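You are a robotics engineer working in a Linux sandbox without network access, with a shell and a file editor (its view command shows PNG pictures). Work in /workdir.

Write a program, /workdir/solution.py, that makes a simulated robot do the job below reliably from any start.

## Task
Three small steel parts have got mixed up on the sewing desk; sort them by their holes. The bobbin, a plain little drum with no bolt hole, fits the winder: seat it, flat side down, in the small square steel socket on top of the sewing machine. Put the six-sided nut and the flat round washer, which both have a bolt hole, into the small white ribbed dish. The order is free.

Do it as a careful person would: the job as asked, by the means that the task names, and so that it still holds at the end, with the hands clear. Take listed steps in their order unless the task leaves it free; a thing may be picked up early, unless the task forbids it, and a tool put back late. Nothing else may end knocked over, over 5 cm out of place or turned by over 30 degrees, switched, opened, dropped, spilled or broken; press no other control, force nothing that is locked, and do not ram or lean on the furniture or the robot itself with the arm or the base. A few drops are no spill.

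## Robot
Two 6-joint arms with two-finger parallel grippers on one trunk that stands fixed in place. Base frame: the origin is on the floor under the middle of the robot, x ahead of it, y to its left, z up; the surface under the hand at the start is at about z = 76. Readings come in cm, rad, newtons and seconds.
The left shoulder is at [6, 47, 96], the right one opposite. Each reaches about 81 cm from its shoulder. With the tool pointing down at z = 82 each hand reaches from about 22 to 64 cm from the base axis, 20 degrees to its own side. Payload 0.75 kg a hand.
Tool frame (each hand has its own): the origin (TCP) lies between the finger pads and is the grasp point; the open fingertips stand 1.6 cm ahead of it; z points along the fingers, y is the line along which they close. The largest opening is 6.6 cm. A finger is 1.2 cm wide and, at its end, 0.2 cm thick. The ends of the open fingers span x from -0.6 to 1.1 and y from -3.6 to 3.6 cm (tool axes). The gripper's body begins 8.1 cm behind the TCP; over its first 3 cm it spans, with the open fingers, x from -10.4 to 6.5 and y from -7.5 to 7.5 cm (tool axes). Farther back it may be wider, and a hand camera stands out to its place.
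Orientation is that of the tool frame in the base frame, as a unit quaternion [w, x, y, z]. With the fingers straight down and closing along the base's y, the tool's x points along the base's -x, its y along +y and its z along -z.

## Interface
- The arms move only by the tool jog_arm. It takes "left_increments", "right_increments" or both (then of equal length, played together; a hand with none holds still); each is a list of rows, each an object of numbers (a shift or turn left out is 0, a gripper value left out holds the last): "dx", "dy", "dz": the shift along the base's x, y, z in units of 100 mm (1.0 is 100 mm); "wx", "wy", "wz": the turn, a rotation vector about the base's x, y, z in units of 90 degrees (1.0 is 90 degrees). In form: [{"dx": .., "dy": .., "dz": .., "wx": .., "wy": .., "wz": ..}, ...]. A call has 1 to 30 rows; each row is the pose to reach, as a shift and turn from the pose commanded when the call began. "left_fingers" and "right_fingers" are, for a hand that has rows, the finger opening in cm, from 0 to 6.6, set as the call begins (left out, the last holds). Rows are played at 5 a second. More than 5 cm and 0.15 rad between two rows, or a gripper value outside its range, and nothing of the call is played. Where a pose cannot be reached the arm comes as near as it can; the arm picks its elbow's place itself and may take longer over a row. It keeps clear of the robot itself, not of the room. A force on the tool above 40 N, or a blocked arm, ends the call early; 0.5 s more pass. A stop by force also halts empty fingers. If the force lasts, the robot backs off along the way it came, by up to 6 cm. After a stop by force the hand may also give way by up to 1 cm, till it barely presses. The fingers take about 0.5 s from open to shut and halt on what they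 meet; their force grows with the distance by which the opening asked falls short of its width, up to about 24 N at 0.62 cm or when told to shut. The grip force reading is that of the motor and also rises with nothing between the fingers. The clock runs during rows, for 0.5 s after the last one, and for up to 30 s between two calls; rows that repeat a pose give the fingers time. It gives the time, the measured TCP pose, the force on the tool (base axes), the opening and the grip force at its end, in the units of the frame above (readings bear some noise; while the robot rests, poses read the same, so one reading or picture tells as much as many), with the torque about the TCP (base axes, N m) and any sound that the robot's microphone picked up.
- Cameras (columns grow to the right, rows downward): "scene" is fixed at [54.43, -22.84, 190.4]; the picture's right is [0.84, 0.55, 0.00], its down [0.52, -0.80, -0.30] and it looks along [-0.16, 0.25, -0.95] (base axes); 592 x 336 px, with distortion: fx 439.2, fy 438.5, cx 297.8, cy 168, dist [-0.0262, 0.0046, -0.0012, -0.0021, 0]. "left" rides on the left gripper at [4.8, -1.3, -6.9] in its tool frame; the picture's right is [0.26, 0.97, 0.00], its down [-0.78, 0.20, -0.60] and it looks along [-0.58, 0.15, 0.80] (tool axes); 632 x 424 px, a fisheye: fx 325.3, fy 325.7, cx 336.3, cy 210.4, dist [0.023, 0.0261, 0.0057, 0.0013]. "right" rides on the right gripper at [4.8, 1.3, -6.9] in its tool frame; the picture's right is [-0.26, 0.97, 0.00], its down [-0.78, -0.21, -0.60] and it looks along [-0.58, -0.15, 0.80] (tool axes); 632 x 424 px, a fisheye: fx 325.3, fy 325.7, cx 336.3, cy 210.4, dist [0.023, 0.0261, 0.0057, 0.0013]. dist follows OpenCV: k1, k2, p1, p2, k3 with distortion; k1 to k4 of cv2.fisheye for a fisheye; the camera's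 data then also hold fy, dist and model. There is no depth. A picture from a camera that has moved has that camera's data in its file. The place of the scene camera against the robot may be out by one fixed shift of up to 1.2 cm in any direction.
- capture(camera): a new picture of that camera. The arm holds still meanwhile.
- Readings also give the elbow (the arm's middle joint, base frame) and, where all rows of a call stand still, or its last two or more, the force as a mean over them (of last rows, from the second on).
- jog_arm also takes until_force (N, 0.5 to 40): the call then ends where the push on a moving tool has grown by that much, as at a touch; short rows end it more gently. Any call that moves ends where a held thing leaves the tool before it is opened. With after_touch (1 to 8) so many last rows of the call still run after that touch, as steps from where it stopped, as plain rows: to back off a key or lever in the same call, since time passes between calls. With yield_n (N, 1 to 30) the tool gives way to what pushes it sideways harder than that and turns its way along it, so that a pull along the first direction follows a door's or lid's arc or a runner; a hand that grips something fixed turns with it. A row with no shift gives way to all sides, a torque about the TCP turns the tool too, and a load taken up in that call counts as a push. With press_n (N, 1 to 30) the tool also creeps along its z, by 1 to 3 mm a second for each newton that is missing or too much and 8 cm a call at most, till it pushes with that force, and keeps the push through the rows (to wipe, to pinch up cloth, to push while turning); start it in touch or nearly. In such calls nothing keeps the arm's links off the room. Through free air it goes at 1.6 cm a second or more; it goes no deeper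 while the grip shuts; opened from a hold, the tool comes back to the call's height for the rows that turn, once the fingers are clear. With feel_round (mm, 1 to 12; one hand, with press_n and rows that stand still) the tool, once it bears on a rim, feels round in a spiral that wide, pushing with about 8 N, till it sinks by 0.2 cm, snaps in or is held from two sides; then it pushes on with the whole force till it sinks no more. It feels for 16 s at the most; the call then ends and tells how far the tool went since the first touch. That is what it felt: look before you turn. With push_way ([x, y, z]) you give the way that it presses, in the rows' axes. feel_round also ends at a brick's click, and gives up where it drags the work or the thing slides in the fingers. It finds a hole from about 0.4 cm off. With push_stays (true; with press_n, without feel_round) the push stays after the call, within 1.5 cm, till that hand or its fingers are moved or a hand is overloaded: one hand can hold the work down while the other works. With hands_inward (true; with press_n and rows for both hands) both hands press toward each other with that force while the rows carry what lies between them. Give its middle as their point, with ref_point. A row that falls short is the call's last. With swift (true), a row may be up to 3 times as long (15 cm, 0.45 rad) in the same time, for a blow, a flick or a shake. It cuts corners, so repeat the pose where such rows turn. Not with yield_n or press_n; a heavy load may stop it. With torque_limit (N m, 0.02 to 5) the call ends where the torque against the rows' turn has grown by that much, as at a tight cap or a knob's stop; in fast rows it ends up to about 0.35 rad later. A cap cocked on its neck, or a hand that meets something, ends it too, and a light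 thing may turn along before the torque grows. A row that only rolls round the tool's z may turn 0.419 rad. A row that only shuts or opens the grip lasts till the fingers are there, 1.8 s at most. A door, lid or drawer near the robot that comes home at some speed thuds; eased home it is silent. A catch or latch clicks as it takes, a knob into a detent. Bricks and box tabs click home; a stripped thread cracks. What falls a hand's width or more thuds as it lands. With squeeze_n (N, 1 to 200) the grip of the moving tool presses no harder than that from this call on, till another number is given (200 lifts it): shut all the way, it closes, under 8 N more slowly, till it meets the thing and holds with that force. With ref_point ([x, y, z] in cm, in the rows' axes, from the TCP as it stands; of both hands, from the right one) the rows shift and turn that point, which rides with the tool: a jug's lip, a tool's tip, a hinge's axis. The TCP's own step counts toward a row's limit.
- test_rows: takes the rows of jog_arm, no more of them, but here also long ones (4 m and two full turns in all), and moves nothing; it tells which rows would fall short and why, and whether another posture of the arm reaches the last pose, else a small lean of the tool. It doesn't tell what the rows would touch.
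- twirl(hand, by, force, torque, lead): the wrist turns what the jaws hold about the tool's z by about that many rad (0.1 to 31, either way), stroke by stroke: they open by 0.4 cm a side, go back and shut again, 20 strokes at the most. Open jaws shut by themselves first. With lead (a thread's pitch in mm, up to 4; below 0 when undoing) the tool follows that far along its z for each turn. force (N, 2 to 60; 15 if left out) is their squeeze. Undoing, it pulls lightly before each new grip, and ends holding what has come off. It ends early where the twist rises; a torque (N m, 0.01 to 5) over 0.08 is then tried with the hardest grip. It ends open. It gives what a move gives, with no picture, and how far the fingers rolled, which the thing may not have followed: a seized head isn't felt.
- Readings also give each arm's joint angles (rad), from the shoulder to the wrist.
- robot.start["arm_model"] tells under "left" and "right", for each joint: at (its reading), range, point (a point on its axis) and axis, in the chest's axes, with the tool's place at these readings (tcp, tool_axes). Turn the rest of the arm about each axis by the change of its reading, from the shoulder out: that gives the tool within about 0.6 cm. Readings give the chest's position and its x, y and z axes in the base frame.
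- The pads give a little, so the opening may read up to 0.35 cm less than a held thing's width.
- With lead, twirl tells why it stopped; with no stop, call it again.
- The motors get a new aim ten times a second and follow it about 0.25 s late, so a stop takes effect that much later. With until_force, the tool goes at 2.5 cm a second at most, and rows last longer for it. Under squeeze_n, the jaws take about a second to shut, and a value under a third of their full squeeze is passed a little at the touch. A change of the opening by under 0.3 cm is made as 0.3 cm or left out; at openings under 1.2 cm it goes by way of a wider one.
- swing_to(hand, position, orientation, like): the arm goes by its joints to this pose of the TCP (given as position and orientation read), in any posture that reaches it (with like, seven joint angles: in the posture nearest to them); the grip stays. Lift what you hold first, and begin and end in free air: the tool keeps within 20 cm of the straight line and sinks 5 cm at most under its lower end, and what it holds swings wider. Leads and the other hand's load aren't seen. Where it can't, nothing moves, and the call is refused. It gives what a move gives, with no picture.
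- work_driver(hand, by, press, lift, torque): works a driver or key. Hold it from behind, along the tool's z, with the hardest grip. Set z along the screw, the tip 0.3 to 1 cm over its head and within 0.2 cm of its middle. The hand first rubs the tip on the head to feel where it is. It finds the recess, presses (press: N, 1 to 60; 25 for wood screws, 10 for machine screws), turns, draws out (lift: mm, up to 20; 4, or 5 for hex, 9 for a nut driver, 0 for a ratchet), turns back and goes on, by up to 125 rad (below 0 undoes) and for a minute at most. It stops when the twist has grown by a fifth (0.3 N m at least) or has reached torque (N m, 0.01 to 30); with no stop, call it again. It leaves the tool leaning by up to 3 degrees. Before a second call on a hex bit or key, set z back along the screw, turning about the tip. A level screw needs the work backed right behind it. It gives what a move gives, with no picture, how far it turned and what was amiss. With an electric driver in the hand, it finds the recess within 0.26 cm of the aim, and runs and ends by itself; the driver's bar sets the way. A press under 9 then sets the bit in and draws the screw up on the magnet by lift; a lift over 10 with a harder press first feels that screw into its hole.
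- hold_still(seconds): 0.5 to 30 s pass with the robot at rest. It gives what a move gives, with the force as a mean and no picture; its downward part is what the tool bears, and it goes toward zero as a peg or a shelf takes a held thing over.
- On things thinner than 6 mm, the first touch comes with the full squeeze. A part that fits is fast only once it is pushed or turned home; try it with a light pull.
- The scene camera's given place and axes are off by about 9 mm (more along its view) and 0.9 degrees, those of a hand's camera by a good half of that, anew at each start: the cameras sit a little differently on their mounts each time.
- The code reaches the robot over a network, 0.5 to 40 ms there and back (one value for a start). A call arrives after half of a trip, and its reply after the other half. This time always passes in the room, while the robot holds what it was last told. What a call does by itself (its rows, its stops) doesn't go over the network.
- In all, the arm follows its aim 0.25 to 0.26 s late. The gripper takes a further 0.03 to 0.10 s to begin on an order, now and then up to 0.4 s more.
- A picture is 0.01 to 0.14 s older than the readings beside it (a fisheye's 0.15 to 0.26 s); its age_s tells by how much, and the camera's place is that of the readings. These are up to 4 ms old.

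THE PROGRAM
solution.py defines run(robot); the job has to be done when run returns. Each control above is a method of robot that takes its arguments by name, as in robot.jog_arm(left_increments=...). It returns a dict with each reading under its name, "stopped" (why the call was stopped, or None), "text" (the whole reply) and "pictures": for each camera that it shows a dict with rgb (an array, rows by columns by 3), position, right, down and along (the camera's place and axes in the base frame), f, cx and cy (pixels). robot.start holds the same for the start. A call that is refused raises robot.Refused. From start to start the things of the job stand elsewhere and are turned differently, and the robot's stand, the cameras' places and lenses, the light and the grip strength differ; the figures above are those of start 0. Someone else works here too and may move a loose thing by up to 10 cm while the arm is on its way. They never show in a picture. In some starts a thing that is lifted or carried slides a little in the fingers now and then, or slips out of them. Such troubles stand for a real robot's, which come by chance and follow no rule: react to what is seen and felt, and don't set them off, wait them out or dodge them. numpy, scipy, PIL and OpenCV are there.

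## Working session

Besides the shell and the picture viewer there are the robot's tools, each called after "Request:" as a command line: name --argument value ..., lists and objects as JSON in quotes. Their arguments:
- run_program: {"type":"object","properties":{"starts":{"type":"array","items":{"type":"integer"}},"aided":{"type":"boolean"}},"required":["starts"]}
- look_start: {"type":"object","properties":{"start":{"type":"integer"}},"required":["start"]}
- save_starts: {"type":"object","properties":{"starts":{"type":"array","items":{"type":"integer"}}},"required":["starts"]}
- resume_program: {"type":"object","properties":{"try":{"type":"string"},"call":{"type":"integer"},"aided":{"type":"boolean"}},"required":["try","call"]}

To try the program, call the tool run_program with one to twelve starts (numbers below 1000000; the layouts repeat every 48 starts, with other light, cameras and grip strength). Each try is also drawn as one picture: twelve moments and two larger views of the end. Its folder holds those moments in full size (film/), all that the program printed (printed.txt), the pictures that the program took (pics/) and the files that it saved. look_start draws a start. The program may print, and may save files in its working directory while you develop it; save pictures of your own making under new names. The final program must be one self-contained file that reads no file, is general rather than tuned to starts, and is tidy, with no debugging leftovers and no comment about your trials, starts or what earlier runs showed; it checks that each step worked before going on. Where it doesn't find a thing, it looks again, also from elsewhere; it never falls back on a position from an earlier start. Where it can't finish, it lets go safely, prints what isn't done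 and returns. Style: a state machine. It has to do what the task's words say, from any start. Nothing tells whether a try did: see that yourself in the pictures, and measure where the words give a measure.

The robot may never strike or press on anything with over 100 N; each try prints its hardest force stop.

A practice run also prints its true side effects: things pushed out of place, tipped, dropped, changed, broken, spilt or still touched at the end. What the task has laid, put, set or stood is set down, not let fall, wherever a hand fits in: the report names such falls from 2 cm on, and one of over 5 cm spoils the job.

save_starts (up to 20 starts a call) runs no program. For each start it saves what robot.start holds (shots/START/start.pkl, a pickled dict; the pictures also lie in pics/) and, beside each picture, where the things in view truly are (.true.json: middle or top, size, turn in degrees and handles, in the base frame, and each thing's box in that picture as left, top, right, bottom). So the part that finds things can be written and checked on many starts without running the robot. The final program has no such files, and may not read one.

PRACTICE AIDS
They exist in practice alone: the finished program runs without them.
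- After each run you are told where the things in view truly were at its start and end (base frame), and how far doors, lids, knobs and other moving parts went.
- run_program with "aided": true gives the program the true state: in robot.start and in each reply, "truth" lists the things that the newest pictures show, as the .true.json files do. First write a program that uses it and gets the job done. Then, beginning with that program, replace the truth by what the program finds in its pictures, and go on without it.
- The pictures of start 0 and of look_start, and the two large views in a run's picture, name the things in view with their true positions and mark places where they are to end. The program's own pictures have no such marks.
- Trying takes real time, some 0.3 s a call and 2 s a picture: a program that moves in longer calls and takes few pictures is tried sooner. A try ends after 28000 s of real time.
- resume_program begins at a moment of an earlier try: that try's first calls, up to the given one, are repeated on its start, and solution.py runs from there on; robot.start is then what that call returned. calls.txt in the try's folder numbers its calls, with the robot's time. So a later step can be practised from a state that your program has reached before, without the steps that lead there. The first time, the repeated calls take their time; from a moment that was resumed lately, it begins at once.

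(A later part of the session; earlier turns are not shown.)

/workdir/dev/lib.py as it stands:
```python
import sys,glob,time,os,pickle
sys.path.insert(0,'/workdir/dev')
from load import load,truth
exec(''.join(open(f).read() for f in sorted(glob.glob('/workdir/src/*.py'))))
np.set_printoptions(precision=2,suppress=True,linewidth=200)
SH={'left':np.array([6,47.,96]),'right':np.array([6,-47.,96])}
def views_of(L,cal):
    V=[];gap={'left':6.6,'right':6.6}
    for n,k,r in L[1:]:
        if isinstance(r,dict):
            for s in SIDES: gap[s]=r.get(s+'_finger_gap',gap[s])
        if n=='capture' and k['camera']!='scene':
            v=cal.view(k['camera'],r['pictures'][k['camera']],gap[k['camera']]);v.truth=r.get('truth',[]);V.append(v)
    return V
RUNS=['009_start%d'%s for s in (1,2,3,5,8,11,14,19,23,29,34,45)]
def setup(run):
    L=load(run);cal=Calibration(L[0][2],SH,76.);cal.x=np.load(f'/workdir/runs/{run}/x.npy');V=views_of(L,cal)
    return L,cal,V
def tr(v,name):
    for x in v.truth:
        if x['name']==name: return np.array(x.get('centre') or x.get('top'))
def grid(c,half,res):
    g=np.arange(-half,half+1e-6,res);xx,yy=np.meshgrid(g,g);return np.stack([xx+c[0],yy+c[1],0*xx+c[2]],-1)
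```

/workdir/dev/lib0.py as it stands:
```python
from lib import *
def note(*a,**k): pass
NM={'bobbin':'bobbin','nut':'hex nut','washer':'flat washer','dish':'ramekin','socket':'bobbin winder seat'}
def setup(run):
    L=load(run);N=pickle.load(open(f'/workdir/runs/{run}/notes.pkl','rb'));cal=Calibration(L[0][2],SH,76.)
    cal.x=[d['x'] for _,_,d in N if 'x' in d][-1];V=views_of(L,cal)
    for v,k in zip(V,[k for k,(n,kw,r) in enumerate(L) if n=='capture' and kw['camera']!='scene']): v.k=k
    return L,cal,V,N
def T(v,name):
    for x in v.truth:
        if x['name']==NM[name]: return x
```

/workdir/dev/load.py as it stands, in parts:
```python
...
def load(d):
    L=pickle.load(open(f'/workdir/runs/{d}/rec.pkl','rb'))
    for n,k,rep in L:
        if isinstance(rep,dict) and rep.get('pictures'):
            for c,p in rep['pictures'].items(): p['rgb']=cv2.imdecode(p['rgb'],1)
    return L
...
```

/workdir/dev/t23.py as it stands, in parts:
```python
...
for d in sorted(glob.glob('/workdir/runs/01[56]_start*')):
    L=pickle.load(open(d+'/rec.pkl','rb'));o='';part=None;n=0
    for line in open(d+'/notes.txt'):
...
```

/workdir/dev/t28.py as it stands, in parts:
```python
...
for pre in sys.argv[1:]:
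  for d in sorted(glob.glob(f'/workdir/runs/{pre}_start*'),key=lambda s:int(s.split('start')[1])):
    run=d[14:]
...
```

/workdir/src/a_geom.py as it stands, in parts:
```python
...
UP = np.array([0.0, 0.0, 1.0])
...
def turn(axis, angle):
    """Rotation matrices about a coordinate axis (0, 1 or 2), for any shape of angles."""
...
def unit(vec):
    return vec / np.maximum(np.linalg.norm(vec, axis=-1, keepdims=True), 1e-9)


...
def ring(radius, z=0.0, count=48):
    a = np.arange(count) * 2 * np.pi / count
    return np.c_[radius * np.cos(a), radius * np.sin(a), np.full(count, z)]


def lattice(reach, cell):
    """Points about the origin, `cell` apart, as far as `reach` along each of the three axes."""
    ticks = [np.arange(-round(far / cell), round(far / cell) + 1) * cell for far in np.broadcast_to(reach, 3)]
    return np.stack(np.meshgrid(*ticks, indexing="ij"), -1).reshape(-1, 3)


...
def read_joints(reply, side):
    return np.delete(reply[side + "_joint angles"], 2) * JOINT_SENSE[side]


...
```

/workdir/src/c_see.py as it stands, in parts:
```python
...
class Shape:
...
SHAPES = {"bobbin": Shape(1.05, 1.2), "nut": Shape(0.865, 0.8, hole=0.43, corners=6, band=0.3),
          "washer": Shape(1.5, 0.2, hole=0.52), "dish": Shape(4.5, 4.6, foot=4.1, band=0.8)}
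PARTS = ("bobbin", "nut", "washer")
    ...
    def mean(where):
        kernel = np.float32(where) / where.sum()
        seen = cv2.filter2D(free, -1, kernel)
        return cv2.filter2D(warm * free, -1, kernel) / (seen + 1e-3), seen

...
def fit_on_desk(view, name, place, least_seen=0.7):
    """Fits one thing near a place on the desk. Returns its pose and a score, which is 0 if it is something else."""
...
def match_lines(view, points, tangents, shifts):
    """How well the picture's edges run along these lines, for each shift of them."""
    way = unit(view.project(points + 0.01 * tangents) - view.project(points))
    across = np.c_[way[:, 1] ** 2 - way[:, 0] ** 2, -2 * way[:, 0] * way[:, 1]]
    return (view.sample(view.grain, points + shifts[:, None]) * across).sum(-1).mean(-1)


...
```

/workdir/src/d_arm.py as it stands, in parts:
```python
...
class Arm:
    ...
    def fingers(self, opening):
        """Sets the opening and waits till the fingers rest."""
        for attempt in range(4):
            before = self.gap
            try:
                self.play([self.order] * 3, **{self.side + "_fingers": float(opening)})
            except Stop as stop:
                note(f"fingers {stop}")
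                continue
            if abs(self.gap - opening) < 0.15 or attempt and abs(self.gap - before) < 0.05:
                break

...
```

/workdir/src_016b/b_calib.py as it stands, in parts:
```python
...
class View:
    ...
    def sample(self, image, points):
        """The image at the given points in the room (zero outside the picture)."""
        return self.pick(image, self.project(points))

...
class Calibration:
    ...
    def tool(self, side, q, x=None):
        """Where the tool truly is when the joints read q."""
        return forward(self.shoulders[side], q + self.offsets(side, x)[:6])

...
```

View /workdir/pics/m0.png

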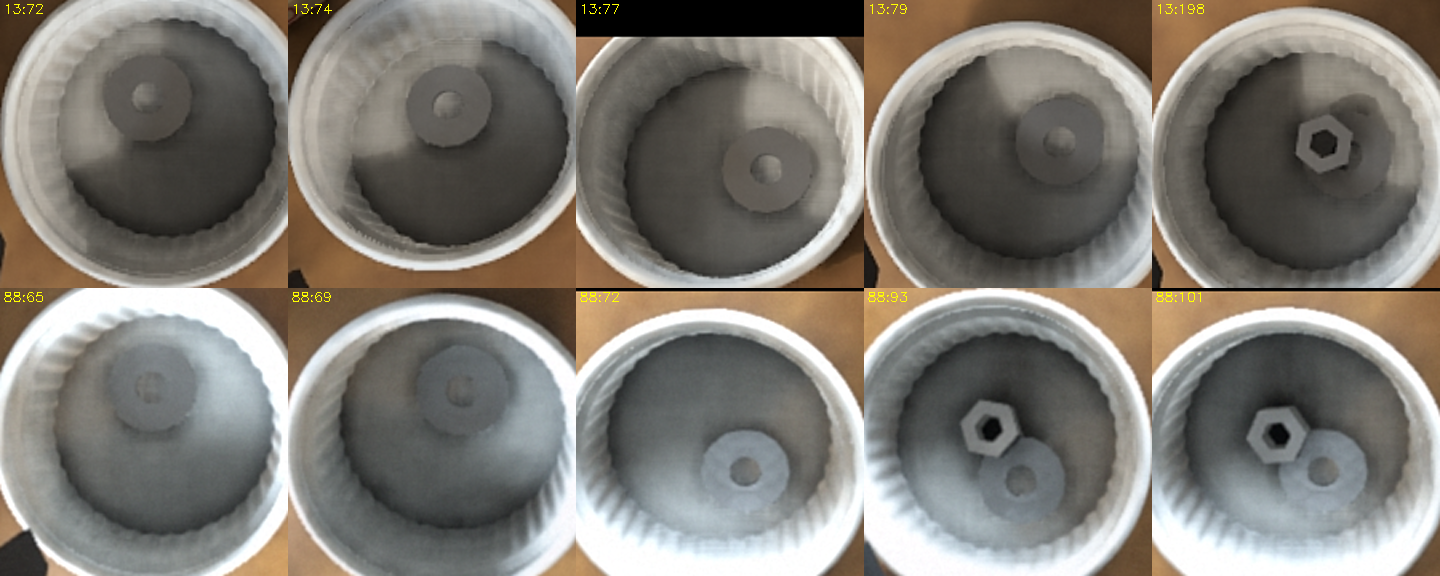

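```bash
cd /workdir/dev && cat > t34.py <<'EOF'
from lib0 import *
def field(rgb,blur,floor,top):
    level=np.log(np.float32(rgb)+10);a,d=(ndimage.gaussian_filter(level,(blur,blur,0),o) for o in((0,1,0),(1,0,0)))
    xx,yy,xy=(a*a).mean(2),(d*d).mean(2),(a*d).mean(2)
    return np.dstack([xx-yy,2*xy])/((xx+yy+floor**2)**.75*(xx+yy+top**2)**.25)[...,None]
D=[]
for d in sorted(glob.glob('/workdir/runs/01[567]_start*')):
    L,cal,V,N=setup(d[14:])
    for v in V:
        if T(v,'dish') and v.gap>6 and v.k>45:
            c=np.array(T(v,'dish')['centre'])
            if np.linalg.norm(v.position-c)>22 or unit(v.position-c)[2]<.9 or v.sample(v.free,c+ring(3)).min()<.5: continue
            dd,sc=fit_on_desk(v,'dish',np.r_[c[:2],cal.desk])
            if sc>.8: D.append((d[14:],v,dd[:3]+.8*UP,{n:bool(T(v,n)) and np.linalg.norm(np.subtract(T(v,n)['centre'],c))<4 for n in PARTS}))
print(len(D))
def fp(view,name,centre,reach,mode):
    shape, shifts = SHAPES[name], lattice((reach, reach, 0), 0.06);shifts = shifts[np.linalg.norm(shifts, axis=1) <= reach]
    S=np.array([[match_lines(view,centre+shape.height*UP+size*shape.outline@rot,np.cross(UP,shape.normals)@rot,shifts) for rot in turn(2, np.radians(np.arange(0, 60, 12) if shape.corners else [0]))] for size in(1,shape.hole/shape.radius)])
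    return S.mean(0).max(),S.min(0).max()
for blur,floor,top in((.8,.02,.3),(.8,.01,.01),(1.2,.005,.005),(1.2,.01,.01),(.8,.005,.005)):
    R={(n,p):[] for n in('washer','nut') for p in(True,False)}
    for run,v,c,there in D:
        v.__dict__['grain']=field(v.rgb,blur,floor,top)
        for n in('washer','nut'):
            if n=='washer' and there['nut']: continue
            R[n,bool(there[n])].append(fp(v,n,c,3.8-SHAPES[n].radius,0))
    print(blur,floor,top)
    for k,x in R.items():
        x=np.sort(x,0);print('   ',k,len(x),(x[:5] if k[1] else x[::-1][:5]).T.tolist().__repr__() if 0 else ' '.join(str(a) for a in (x[:5] if k[1] else x[::-1][:5]).T))
EOF
python t34.py; sed -n 8,26p ../runs/017_start10/notes.txt | cut -c1-100; python - <<'EOF'
from lib0 import *
L,cal,V,N=setup('017_start10')
for k in range(42,62):
    n,kw,r=L[k]
    if n!='capture':
        tcp,ax=cal.tool('right',read_joints(r,'right'));print(k,n,r['time'],tcp,r['right_finger_gap'],r['right_force'],len(kw.get('right_increments',[])),[ (x['centre'],x['tilt']) for x in r.get('truth',[]) if x['name']=='flat washer'])
    else: print(k,[ (x['centre'],x['tilt']) for x in r.get('truth',[]) if x['name']=='flat washer'])
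print(L[54][2]['text'])
EOF
```

```text
44
0.8 0.02 0.3
    ('washer', True) 24 [0.18 0.21 0.22 0.23 0.31] [0.14 0.17 0.18 0.21 0.22]
    ('washer', False) 3 [0.09 0.09 0.07] [0.05 0.05 0.04]
    ('nut', True) 17 [0.55 0.6  0.61 0.62 0.63] [0.49 0.53 0.53 0.56 0.58]
    ('nut', False) 27 [0.29 0.28 0.28 0.28 0.28] [0.16 0.16 0.13 0.13 0.13]
0.8 0.01 0.01
    ('washer', True) 24 [0.53 0.54 0.56 0.59 0.64] [0.39 0.44 0.49 0.49 0.56]
    ('washer', False) 3 [0.23 0.22 0.2 ] [0.23 0.2  0.19]
    ('nut', True) 17 [0.83 0.87 0.87 0.89 0.9 ] [0.8  0.8  0.83 0.85 0.9 ]
    ('nut', False) 27 [0.45 0.43 0.42 0.41 0.41] [0.41 0.33 0.32 0.32 0.32]
1.2 0.005 0.005
    ('washer', True) 24 [0.55 0.59 0.61 0.65 0.67] [0.34 0.54 0.55 0.61 0.64]
    ('washer', False) 3 [0.3  0.29 0.28] [0.27 0.27 0.26]
    ('nut', True) 17 [0.88 0.88 0.89 0.9  0.91] [0.82 0.84 0.84 0.89 0.9 ]
    ('nut', False) 27 [0.53 0.49 0.47 0.47 0.47] [0.5  0.45 0.45 0.42 0.41]
1.2 0.01 0.01
    ('washer', True) 24 [0.5  0.53 0.55 0.62 0.63] [0.3  0.46 0.48 0.58 0.59]
    ('washer', False) 3 [0.23 0.23 0.21] [0.22 0.21 0.2 ]
    ('nut', True) 17 [0.86 0.87 0.89 0.89 0.9 ] [0.8  0.81 0.84 0.88 0.89]
    ('nut', False) 27 [0.46 0.46 0.43 0.43 0.43] [0.41 0.34 0.34 0.33 0.32]
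0.8 0.005 0.005
    ('washer', True) 24 [0.57 0.57 0.6  0.62 0.65] [0.41 0.48 0.52 0.53 0.58]
    ('washer', False) 3 [0.27 0.26 0.25] [0.25 0.24 0.23]
    ('nut', True) 17 [0.85 0.87 0.88 0.9  0.91] [0.8  0.82 0.85 0.85 0.9 ]
    ('nut', False) 27 [0.52 0.47 0.46 0.45 0.44] [0.51 0.43 0.42 0.41 0.4 ]
[42] refit washer [ 0.01 -0.02 -0.    0.  ] 0.99
[42] == grasp
[44]   lower 0.50 [0.1  0.25 1.02] 0.00 F5
[45]   lower 0.42 [0.08 0.23 0.73] 0.00 F4
[46]   lower 0.13 [-0.13  0.02  0.27] 0.00 F2
[47]   lower 0.27 [ 0.03 -0.06  0.28] 0.28 F5
[48]   lower 0.28 [ 0.03 -0.08 -0.06] 0.22 F5
[49]   lower 0.20 [ 0.05 -0.06 -0.11] 0.37 F6
[50]   lower 0.20 [ 0.08 -0.04 -0.1 ] 0.58 F8
[51]   lower 0.20 [ 0.08 -0.04 -0.1 ] 0.78 F9
[51] down [ 0.08 -0.04 -0.1 ] lean -15
[53] gap 2.84 [-0.05  0.37 -0.08]
[53] == carry
[55] SETBACK the right arm was stopped (stopped in row 15 (right hand): the held thing left the tool
[55] == recover
[59] == check_dish
[61] refit dish [ 0.16 -0.23 -0.   -0.  ] 0.98
[61] in dish washer [-2.22  0.9   0.  ] 0.07
[64] refit dish [-0.26  0.02 -0.   -0.  ] 0.99
42 [([42.6, -0.4, 76.1], 0)]
43 jog_arm 104.2 [43.7  -0.75 78.88] 4.59 [-15.4, -19.1, 3.0] 8 [([42.6, -0.4, 76.1], 0)]
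44 jog_arm 105.3 [43.81 -0.64 78.74] 4.59 [-1.8, -2.9, 4.9] 3 [([42.6, -0.4, 76.1], 0)]
45 jog_arm 106.5 [43.8  -0.65 78.45] 4.59 [3.5, 4.3, 4.3] 3 [([42.6, -0.4, 76.1], 0)]
46 jog_arm 107.6 [43.58 -0.87 77.99] 4.59 [5.1, 6.5, 2.5] 3 [([42.6, -0.4, 76.1], 0)]
47 jog_arm 108.8 [43.74 -0.94 78.  ] 4.59 [-1.1, 0.7, 5.0] 3 [([42.6, -0.4, 76.1], 0)]
48 jog_arm 109.9 [43.74 -0.96 77.66] 4.59 [-0.4, 0.0, 5.3] 3 [([42.6, -0.4, 76.1], 0)]
49 jog_arm 111.1 [43.76 -0.95 77.61] 4.59 [2.2, 1.7, 5.6] 3 [([42.6, -0.4, 76.1], 0)]
50 jog_arm 112.2 [43.79 -0.92 77.62] 4.62 [-1.2, -2.0, 8.3] 3 [([42.6, -0.4, 76.1], 0)]
51 jog_arm 113.4 [43.79 -0.92 77.62] 4.62 [-3.4, -5.0, 9.2] 3 [([42.6, -0.4, 76.1], 0)]
52 jog_arm 114.7 [43.67 -0.52 77.64] 2.84 [6.4, 8.4, 6.8] 3 [([42.6, 0.0, 76.1], 1)]
53 jog_arm 115.9 [43.67 -0.52 77.64] 2.84 [5.2, 7.2, 8.5] 3 [([42.6, 0.0, 76.1], 1)]
54 jog_arm 120.3 [ 51.92 -10.77  84.28] 0.0 [1.0, 0.0, -0.6] 18 [([54.8, 0.3, 76.1], 180)]
55 swing_to 121.0 [ 51.92 -10.77  84.28] 0.0 [5.1, 3.5, 1.7] 0 [([54.8, 0.3, 76.1], 180)]
56 jog_arm 122.8 [ 51.92 -10.77  84.28] 3.0 [1.9, 1.4, -0.2] 3 [([54.8, 0.3, 76.1], 180)]
57 jog_arm 124.8 [ 51.87 -10.79  84.76] 3.0 [-2.7, -2.6, -8.2] 7 [([54.8, 0.3, 76.1], 180)]
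58 jog_arm 127.1 [ 51.6  -11.53  89.32] 3.0 [-0.7, 1.0, -7.9] 9 [([54.8, 0.3, 76.1], 180)]
59 jog_arm 129.3 [ 51.59 -11.58  89.37] 6.6 [-1.5, -1.0, -1.5] 3 [([54.8, 0.3, 76.1], 180)]
60 jog_arm 132.1 [ 52.8  -12.38  86.63] 6.6 [21.1, 13.7, -2.1] 10 [([54.8, 0.3, 76.1], 180)]
61 [([54.8, 0.3, 76.1], 180)]
time: 120.3
left_position: [29.94, 47.02, 116.22]
left_orientation: [0.005, 0.003, 1.0, 0.0]
left_force: [-1.0, 1.5, -1.2]
left_ft_torque: [-0.1, 0.14, -0.05]
left_finger_gap: 6.6
left_gripper_force: 0.0
left_joint angles: [0.0, -0.346, 0.0, 1.58, 0.0, 1.899, -0.007]
left_elbow: [1.4, 47.01, 126.19]
right_position: [50.95, -11.32, 84.17]
right_orientation: [-0.049, 0.762, 0.645, 0.032]
right_force: [1.0, 0.0, -0.6]
right_ft_torque: [0.18, -0.09, -0.02]
right_finger_gap: 0.0
right_gripper_force: 25.3
right_joint angles: [0.635, 0.881, 0.0, 0.908, 0.106, 1.297, 2.346]
right_elbow: [27.7, -31.0, 110.5]
right joints allow a turn about the tool's z of: [0.698, -5.411]
chest position: [-0.01, -0.01, 96.0]
chest axes: [[1.0, 0.0, 0.0], [0.0, 1.0, 0.0], [0.0, 0.0, 1.0]]
stopped in row 15 (right hand): the held thing left the tool; the commanded pose is now the measured one
```

```bash
cd /workdir/dev && cat > grips.py <<'EOF'
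from lib0 import *
for pre in sys.argv[1:]:
  for d in sorted(glob.glob(f'/workdir/runs/{pre}_start*'),key=lambda s:int(s.split('start')[1])):
    L=pickle.load(open(d+'/rec.pkl','rb'));N=pickle.load(open(d+'/notes.pkl','rb'));o=d[14:].replace('_start',':').ljust(8)
    for i,(k,t,_) in enumerate(N):
        if t and t.startswith('gap'):
            r=L[k][2];side='left' if r['left_finger_gap']<3.2 else 'right';g=r[side+'_finger_gap'];t0=r['time'];lean=N[i-1][1].split()[-1] if N[i-1][1] else '?'
            for n,kw,r2 in L[k+1:]:
                if isinstance(r2,dict) and 'time' in r2 and n!='capture':
                    if 'left the tool' in r2['text']: end='DROP';break
                    if kw.get(side+'_fingers'): end='';break
                    g2=r2[side+'_finger_gap']
            o+=' | %.2f>%.2f F%.0f l%s %.0fs %s'%(g,g2,r[side+'_gripper_force'],lean,r2['time']-t0,end)
    print(o)
EOF
python grips.py 015 016 017
```

```text
Traceback (most recent call last):
  File "/workdir/dev/grips.py", line 13, in <module>
    o+=' | %.2f>%.2f F%.0f l%s %.0fs %s'%(g,g2,r[side+'_gripper_force'],lean,r2['time']-t0,end)
                                                                             ~~^^^^^^^^
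KeyError: 'time'
```

```bash
cd /workdir/dev && sed -i "s/g2=r2\[side+'_finger_gap'\]/g2=r2[side+'_finger_gap'];t2=r2['time']/; s/r2\['time'\]-t0/t2-t0/; s/end='DROP';break/end='DROP';t2=r2['time'];break/; s/t0=r\['time'\];/t0=t2=r['time'];g2=g;end='';/" grips.py && python grips.py 015 016 017
```

```text
015:0    | 2.66>2.66 F24 l-15 17s DROP | 2.66>2.66 F24 l-0 7s DROP | 2.82>2.82 F24 l-0 8s 
015:1    | 2.82>2.82 F33 l-0 74s 
015:3    | 2.84>2.81 F26 l-0 21s  | 1.83>1.83 F26 l-0 79s 
015:5    | 2.64>2.64 F33 l-5 22s DROP | 2.84>2.64 F33 l-0 28s DROP | 1.80>1.60 F33 l-5 84s DROP | 1.92>1.88 F33 l35 21s 
015:7    | 2.84>2.66 F30 l-0 30s  | 1.82>1.56 F30 l-10 80s 
015:15   | 2.78>2.76 F28 l-0 113s  | 1.81>1.81 F28 l40 78s 
015:23   | 2.88>2.88 F22 l-0 49s 
015:39   | 2.86>2.77 F27 l-0 35s DROP | 1.82>1.60 F27 l-0 74s 
016:0    | 2.66>2.66 F24 l-15 7s  | 1.61>1.58 F24 l-15 7s  | 1.98>1.91 F24 l40 29s 
016:1    | 2.66>2.66 F33 l-0 8s  | 1.78>1.78 F33 l5 7s  | 1.94>1.94 F33 l40 39s 
016:5    | 2.64>2.64 F33 l-5 5s DROP | 2.80>2.64 F33 l-0 8s  | 1.76>1.76 F32 l-5 8s  | 1.92>1.92 F33 l35 17s 
016:7    | 2.66>2.66 F30 l-5 8s  | 1.60>1.58 F30 l-5 7s  | 1.90>1.90 F30 l40 20s 
016:15   | 2.84>2.84 F29 l-0 6s  | 1.81>1.81 F28 l-30 8s  | 1.93>1.89 F28 l45 18s 
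016:23   | 2.69>2.66 F22 l-5 8s  | 1.61>1.61 F22 l-15 65s 
016:39   | 2.86>2.86 F27 l-0 6s  | 1.60>1.60 F27 l-0 7s  | 1.93>1.89 F27 l45 33s 
016:40   | 2.69>2.69 F31 l-5 8s DROP | 2.65>2.65 F31 l-5 7s  | 1.60>1.60 F31 l-20 21s  | 1.95>1.87 F31 l-15 26s 
017:4    | 2.69>2.69 F23 l-5 7s  | 1.60>1.60 F23 l-0 7s  | 1.92>1.92 F23 l30 15s 
017:6    | 2.67>2.67 F31 l-0 7s  | 1.79>1.79 F31 l-10 8s  | 1.95>1.95 F31 l40 18s 
017:9    | 2.85>2.85 F33 l-0 7s  | 1.81>1.81 F33 l-10 10s  | 1.92>1.88 F34 l40 23s 
017:10   | 2.84>2.84 F33 l-15 4s DROP | 1.75>1.58 F33 l-5 7s  | 1.95>1.95 F33 l40 16s 
017:12   | 2.67>2.67 F33 l5 7s  | 1.82>1.82 F33 l20 7s  | 1.91>1.91 F33 l40 16s 
017:13   | 2.75>2.75 F28 l-0 25s  | 1.60>1.60 F28 l5 8s  | 1.92>1.89 F28 l45 20s 
017:23   | 2.69>2.66 F22 l-5 7s  | 1.82>1.82 F22 l-10 6s  | 1.94>1.90 F22 l-25 24s  | 1.90>1.90 F22 l-25 29s  | 1.97>1.90 F22 l-26 20s 
017:88   | 2.69>2.69 F28 l-5 22s  | 1.60>1.60 F28 l-25 16s  | 1.96>1.96 F28 l-15 22s 
```

```bash
cd /workdir/dev && cat > slides.py <<'EOF'
from lib0 import *
# place of the held thing in the tool frame, from the truth, after each call
for pre in sys.argv[1:]:
  for d in sorted(glob.glob(f'/workdir/runs/{pre}*'),key=lambda s:int(s.split('start')[1])):
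    L,cal,V,N=setup(d[14:]);print(d[14:])
    for i,(k,t,_) in enumerate(N):
        if t and t.startswith('gap'):
            r=L[k][2];side='left' if r['left_finger_gap']<3.2 else 'right';t0=r['time'];o='';last=None
            tcp,ax=cal.tool(side,read_joints(r,side));c=[x for x in r['truth'] if x['name'] in NM.values() and 'centre' in x];name=min(c,key=lambda x:np.linalg.norm(x['centre']-tcp))['name']
            for n,kw,r2 in L[k:]:
                if isinstance(r2,dict) and 'time' in r2 and n!='capture':
                    if 'left the tool' in r2['text'] or kw.get(side+'_fingers'): break
                    tcp,ax=cal.tool(side,read_joints(r2,side));x=[x for x in r2['truth'] if x['name']==name]
                    if x:
                        p=(x[0]['centre']-tcp)@ax
                        if last is None or np.linalg.norm(p-last)>.13: o+=' %.0fs%s t%d'%(r2['time']-t0,p,x[0]['tilt']);last=p
            print('   ',name[-6:],o[:260])
EOF
python slides.py 015_start5 015_start39 016_start5 016_start40 016_start0 017_start10 017_start88
```

```text
015_start5
    washer  0s[ 0.78 -0.03  1.64] t0 10s[ 0.29 -0.37  1.93] t4 13s[ 0.34 -0.45  1.72] t4 16s[ 0.16 -0.44  1.84] t14
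    washer  0s[0.78 0.25 1.72] t0 12s[ 0.57 -0.34  1.64] t10 18s[ 0.16 -0.4   1.74] t19 21s[ 0.09 -0.28  1.69] t20 26s[ 0.64 -0.3   1.72] t10
    ex nut  0s[0.62 0.12 1.49] t0 10s[ 0.58 -0.    1.43] t15 15s[-0.01 -0.4   1.55] t15 23s[ 0.1  -0.33  1.57] t5 32s[-0.01 -0.28  1.47] t14 36s[ 0.08 -0.49  1.66] t6 45s[-0.04 -0.33  1.62] t14 49s[-0.02 -0.41  1.75] t5 78s[-0.05 -0.48  2.07] t5
    bobbin  0s[ 0.42 -0.34  2.04] t0 10s[ 0.68 -0.65  1.77] t0
015_start39
    washer  0s[ 0.86 -0.17  1.67] t0 8s[ 0.74 -0.32  1.61] t20 15s[0.78 0.44 1.58] t19 19s[0.25 0.57 1.61] t19 24s[0.96 0.35 1.64] t18 28s[ 0.88 -0.25  1.61] t20
    ex nut  0s[ 0.37 -0.25  1.35] t0 9s[-0.03 -0.23  1.41] t10 12s[-0.27  0.11  1.43] t19 66s[-0.32 -0.01  1.43] t20 68s[-0.34  0.17  1.41] t19 71s[-0.27  0.01  1.41] t19 74s[-0.37  0.13  1.57] t19
016_start5
    washer  0s[0.81 0.02 1.67] t0
    washer  0s[0.89 0.03 1.6 ] t0 5s[ 0.52 -0.35  1.71] t10
    ex nut  0s[0.68 0.   1.31] t0 6s[ 0.61 -0.27  1.41] t15
    bobbin  0s[ 0.41 -0.34  1.99] t0 6s[ 0.6  -0.64  1.6 ] t1 8s[ 0.76 -0.64  1.81] t1 12s[ 0.69 -0.59  1.7 ] t1 16s[ 0.63 -0.69  1.78] t11
016_start40
    washer  0s[0.22 0.02 1.36] t0 5s[ 0.2  -0.2   1.29] t6
    washer  0s[-0.15  0.13  1.27] t0 4s[0.15 0.52 1.18] t6
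    ex nut  0s[ 0.34 -0.57  1.25] t0 5s[ 0.02 -0.56  1.37] t2 8s[ 0.07 -0.53  1.49] t2
    bobbin  0s[ 0.34 -0.53  1.24] t0 7s[0.1  0.51 1.36] t37 13s[ 0.9  -0.27  1.46] t0 15s[ 0.85 -0.14  1.51] t1 20s[ 0.93 -0.22  1.4 ] t1
016_start0
    washer  0s[-0.44 -0.54  1.69] t0 4s[-0.32 -0.47  1.84] t6 7s[-0.24 -0.6   1.76] t6
    ex nut  0s[-0.43 -0.25  1.27] t1 5s[-0.51  0.28  1.62] t6
    bobbin  0s[0.96 0.43 1.09] t0 5s[ 1.23 -0.    1.23] t25 10s[ 0.84 -0.46  1.28] t1 14s[ 0.95 -0.52  1.36] t0 15s[ 0.84 -0.45  1.25] t1 18s[ 0.85 -0.55  1.37] t2 21s[ 0.84 -0.51  1.23] t6
017_start10
    washer  0s[-0.12 -1.16  1.56] t1
    ex nut  0s[-0.79 -0.05  1.19] t0 7s[-0.92 -0.07  1.16] t5
    bobbin  0s[ 0.46 -1.24  1.86] t0 6s[ 1.21 -1.19  1.34] t0 10s[ 1.17 -1.08  1.25] t1
017_start88
    washer  0s[ 0.23 -0.04  1.39] t0 5s[ 0.18 -0.14  1.3 ] t4 13s[ 0.44 -0.49  1.28] t15 16s[ 0.64 -0.35  1.45] t15 20s[ 0.47 -0.4   1.43] t5
    ex nut  0s[ 0.15 -0.32  1.31] t1 8s[-0.3   0.13  1.47] t49 13s[0.11 0.37 1.27] t16
    bobbin  0s[ 0.15 -0.33  1.29] t0 7s[-0.14  0.32  1.45] t33 13s[ 0.62 -0.09  1.47] t0 15s[0.57 0.03 1.36] t0 16s[ 0.67 -0.14  1.41] t0 18s[ 0.61 -0.01  1.41] t0
```

```bash
cd /workdir/dev && cat > drops.py <<'EOF'
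from lib0 import *
for pre in sys.argv[1:]:
  for d in sorted(glob.glob(f'/workdir/runs/{pre}*'),key=lambda s:int(s.split('start')[1])):
    L=pickle.load(open(d+'/rec.pkl','rb'))
    for k,(n,kw,r) in enumerate(L):
        if isinstance(r,dict) and 'left the tool' in r.get('text','') and n=='jog_arm':
            side='left' if 'left_increments' in kw else 'right';P=lambda r:np.array(r[side+'_position'])
            j=k-1
            while L[j][0]=='capture': j-=1
            g=L[j][2][side+'_finger_gap'];name='flat washer' if g>2.3 else 'hex nut' if g<1.86 else 'bobbin'
            x=[[(x['centre'],x['tilt']) for x in rr.get('truth',[]) if x['name']==name] for _,_,rr in L[k:k+14] if isinstance(rr,dict)];x=[a[0] for a in x if a]
            print(d[14:],k,name,'from',P(L[j][2]),'stop',P(r),r['stopped'][:18],'of',len(kw[side+'_increments']),'->',x[:1],x[-1:],[l for l in r['text'].split('\n') if 'sound' in l or 'thud' in l])
EOF
python drops.py 012 013 014 015 016 017
```

```text
015_start0 61 flat washer from [ 50.   -20.31 107.58] stop [ 46.78 -28.99 111.21] stopped in row 9 ( of 17 -> [([48.8, -27.9, 76.1], 0)] [([48.8, -27.9, 76.1], 0)] ['heard: thud']
015_start0 90 flat washer from [ 48.75 -28.6   86.1 ] stop [ 49.24 -20.5   88.92] stopped in row 6 ( of 12 -> [([49.4, -23.1, 76.1], 0)] [([49.4, -23.1, 76.1], 0)] ['heard: thud']
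015_start5 62 flat washer from [ 49.95 -19.77 106.37] stop [ 48.63 -24.19 108.26] stopped in row 6 ( of 17 -> [([51.1, -23.9, 76.1], 0)] [([51.1, -23.9, 76.1], 0)] ['heard: thud']
015_start5 108 flat washer from [ 41.71 -37.06 113.72] stop [ 36.91 -41.9  115.1 ] stopped in row 6 ( of 17 -> [([29.6, -47.3, 76.1], 0)] [([29.6, -47.3, 76.1], 0)] ['heard: thud']
015_start5 185 hex nut from [ 50.54 -13.53  94.19] stop [ 50.44 -18.89 104.41] stopped in row 7 ( of 11 -> [([52.2, -21.8, 76.4], 180)] [([52.2, -21.8, 76.4], 180)] ['heard: thud']
015_start39 69 flat washer from [ 58.38 -19.61  84.99] stop [ 57.55 -20.4   89.83] stopped in row 15  of 30 -> [([59.1, -20.3, 76.9], 0)] [([59.1, -20.3, 76.9], 0)] ['heard: thud']
016_start5 51 flat washer from [ 26.17 -13.21  77.56] stop [ 44.43 -11.67  86.73] stopped in row 17  of 23 -> [([39.3, -10.0, 76.1], 0)] [([39.3, -10.0, 76.1], 0)] []
016_start40 54 flat washer from [ 30.16 -48.77  85.  ] stop [ 28.93 -46.91  92.57] stopped in row 9 ( of 12 -> [([28.1, -48.0, 76.1], 0)] [([28.1, -48.0, 76.1], 0)] ['heard: thud']
017_start10 54 flat washer from [42.73 -1.16 77.33] stop [ 50.95 -11.32  84.17] stopped in row 15  of 18 -> [([54.8, 0.3, 76.1], 180)] [([54.8, 0.3, 76.1], 180)] []
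```

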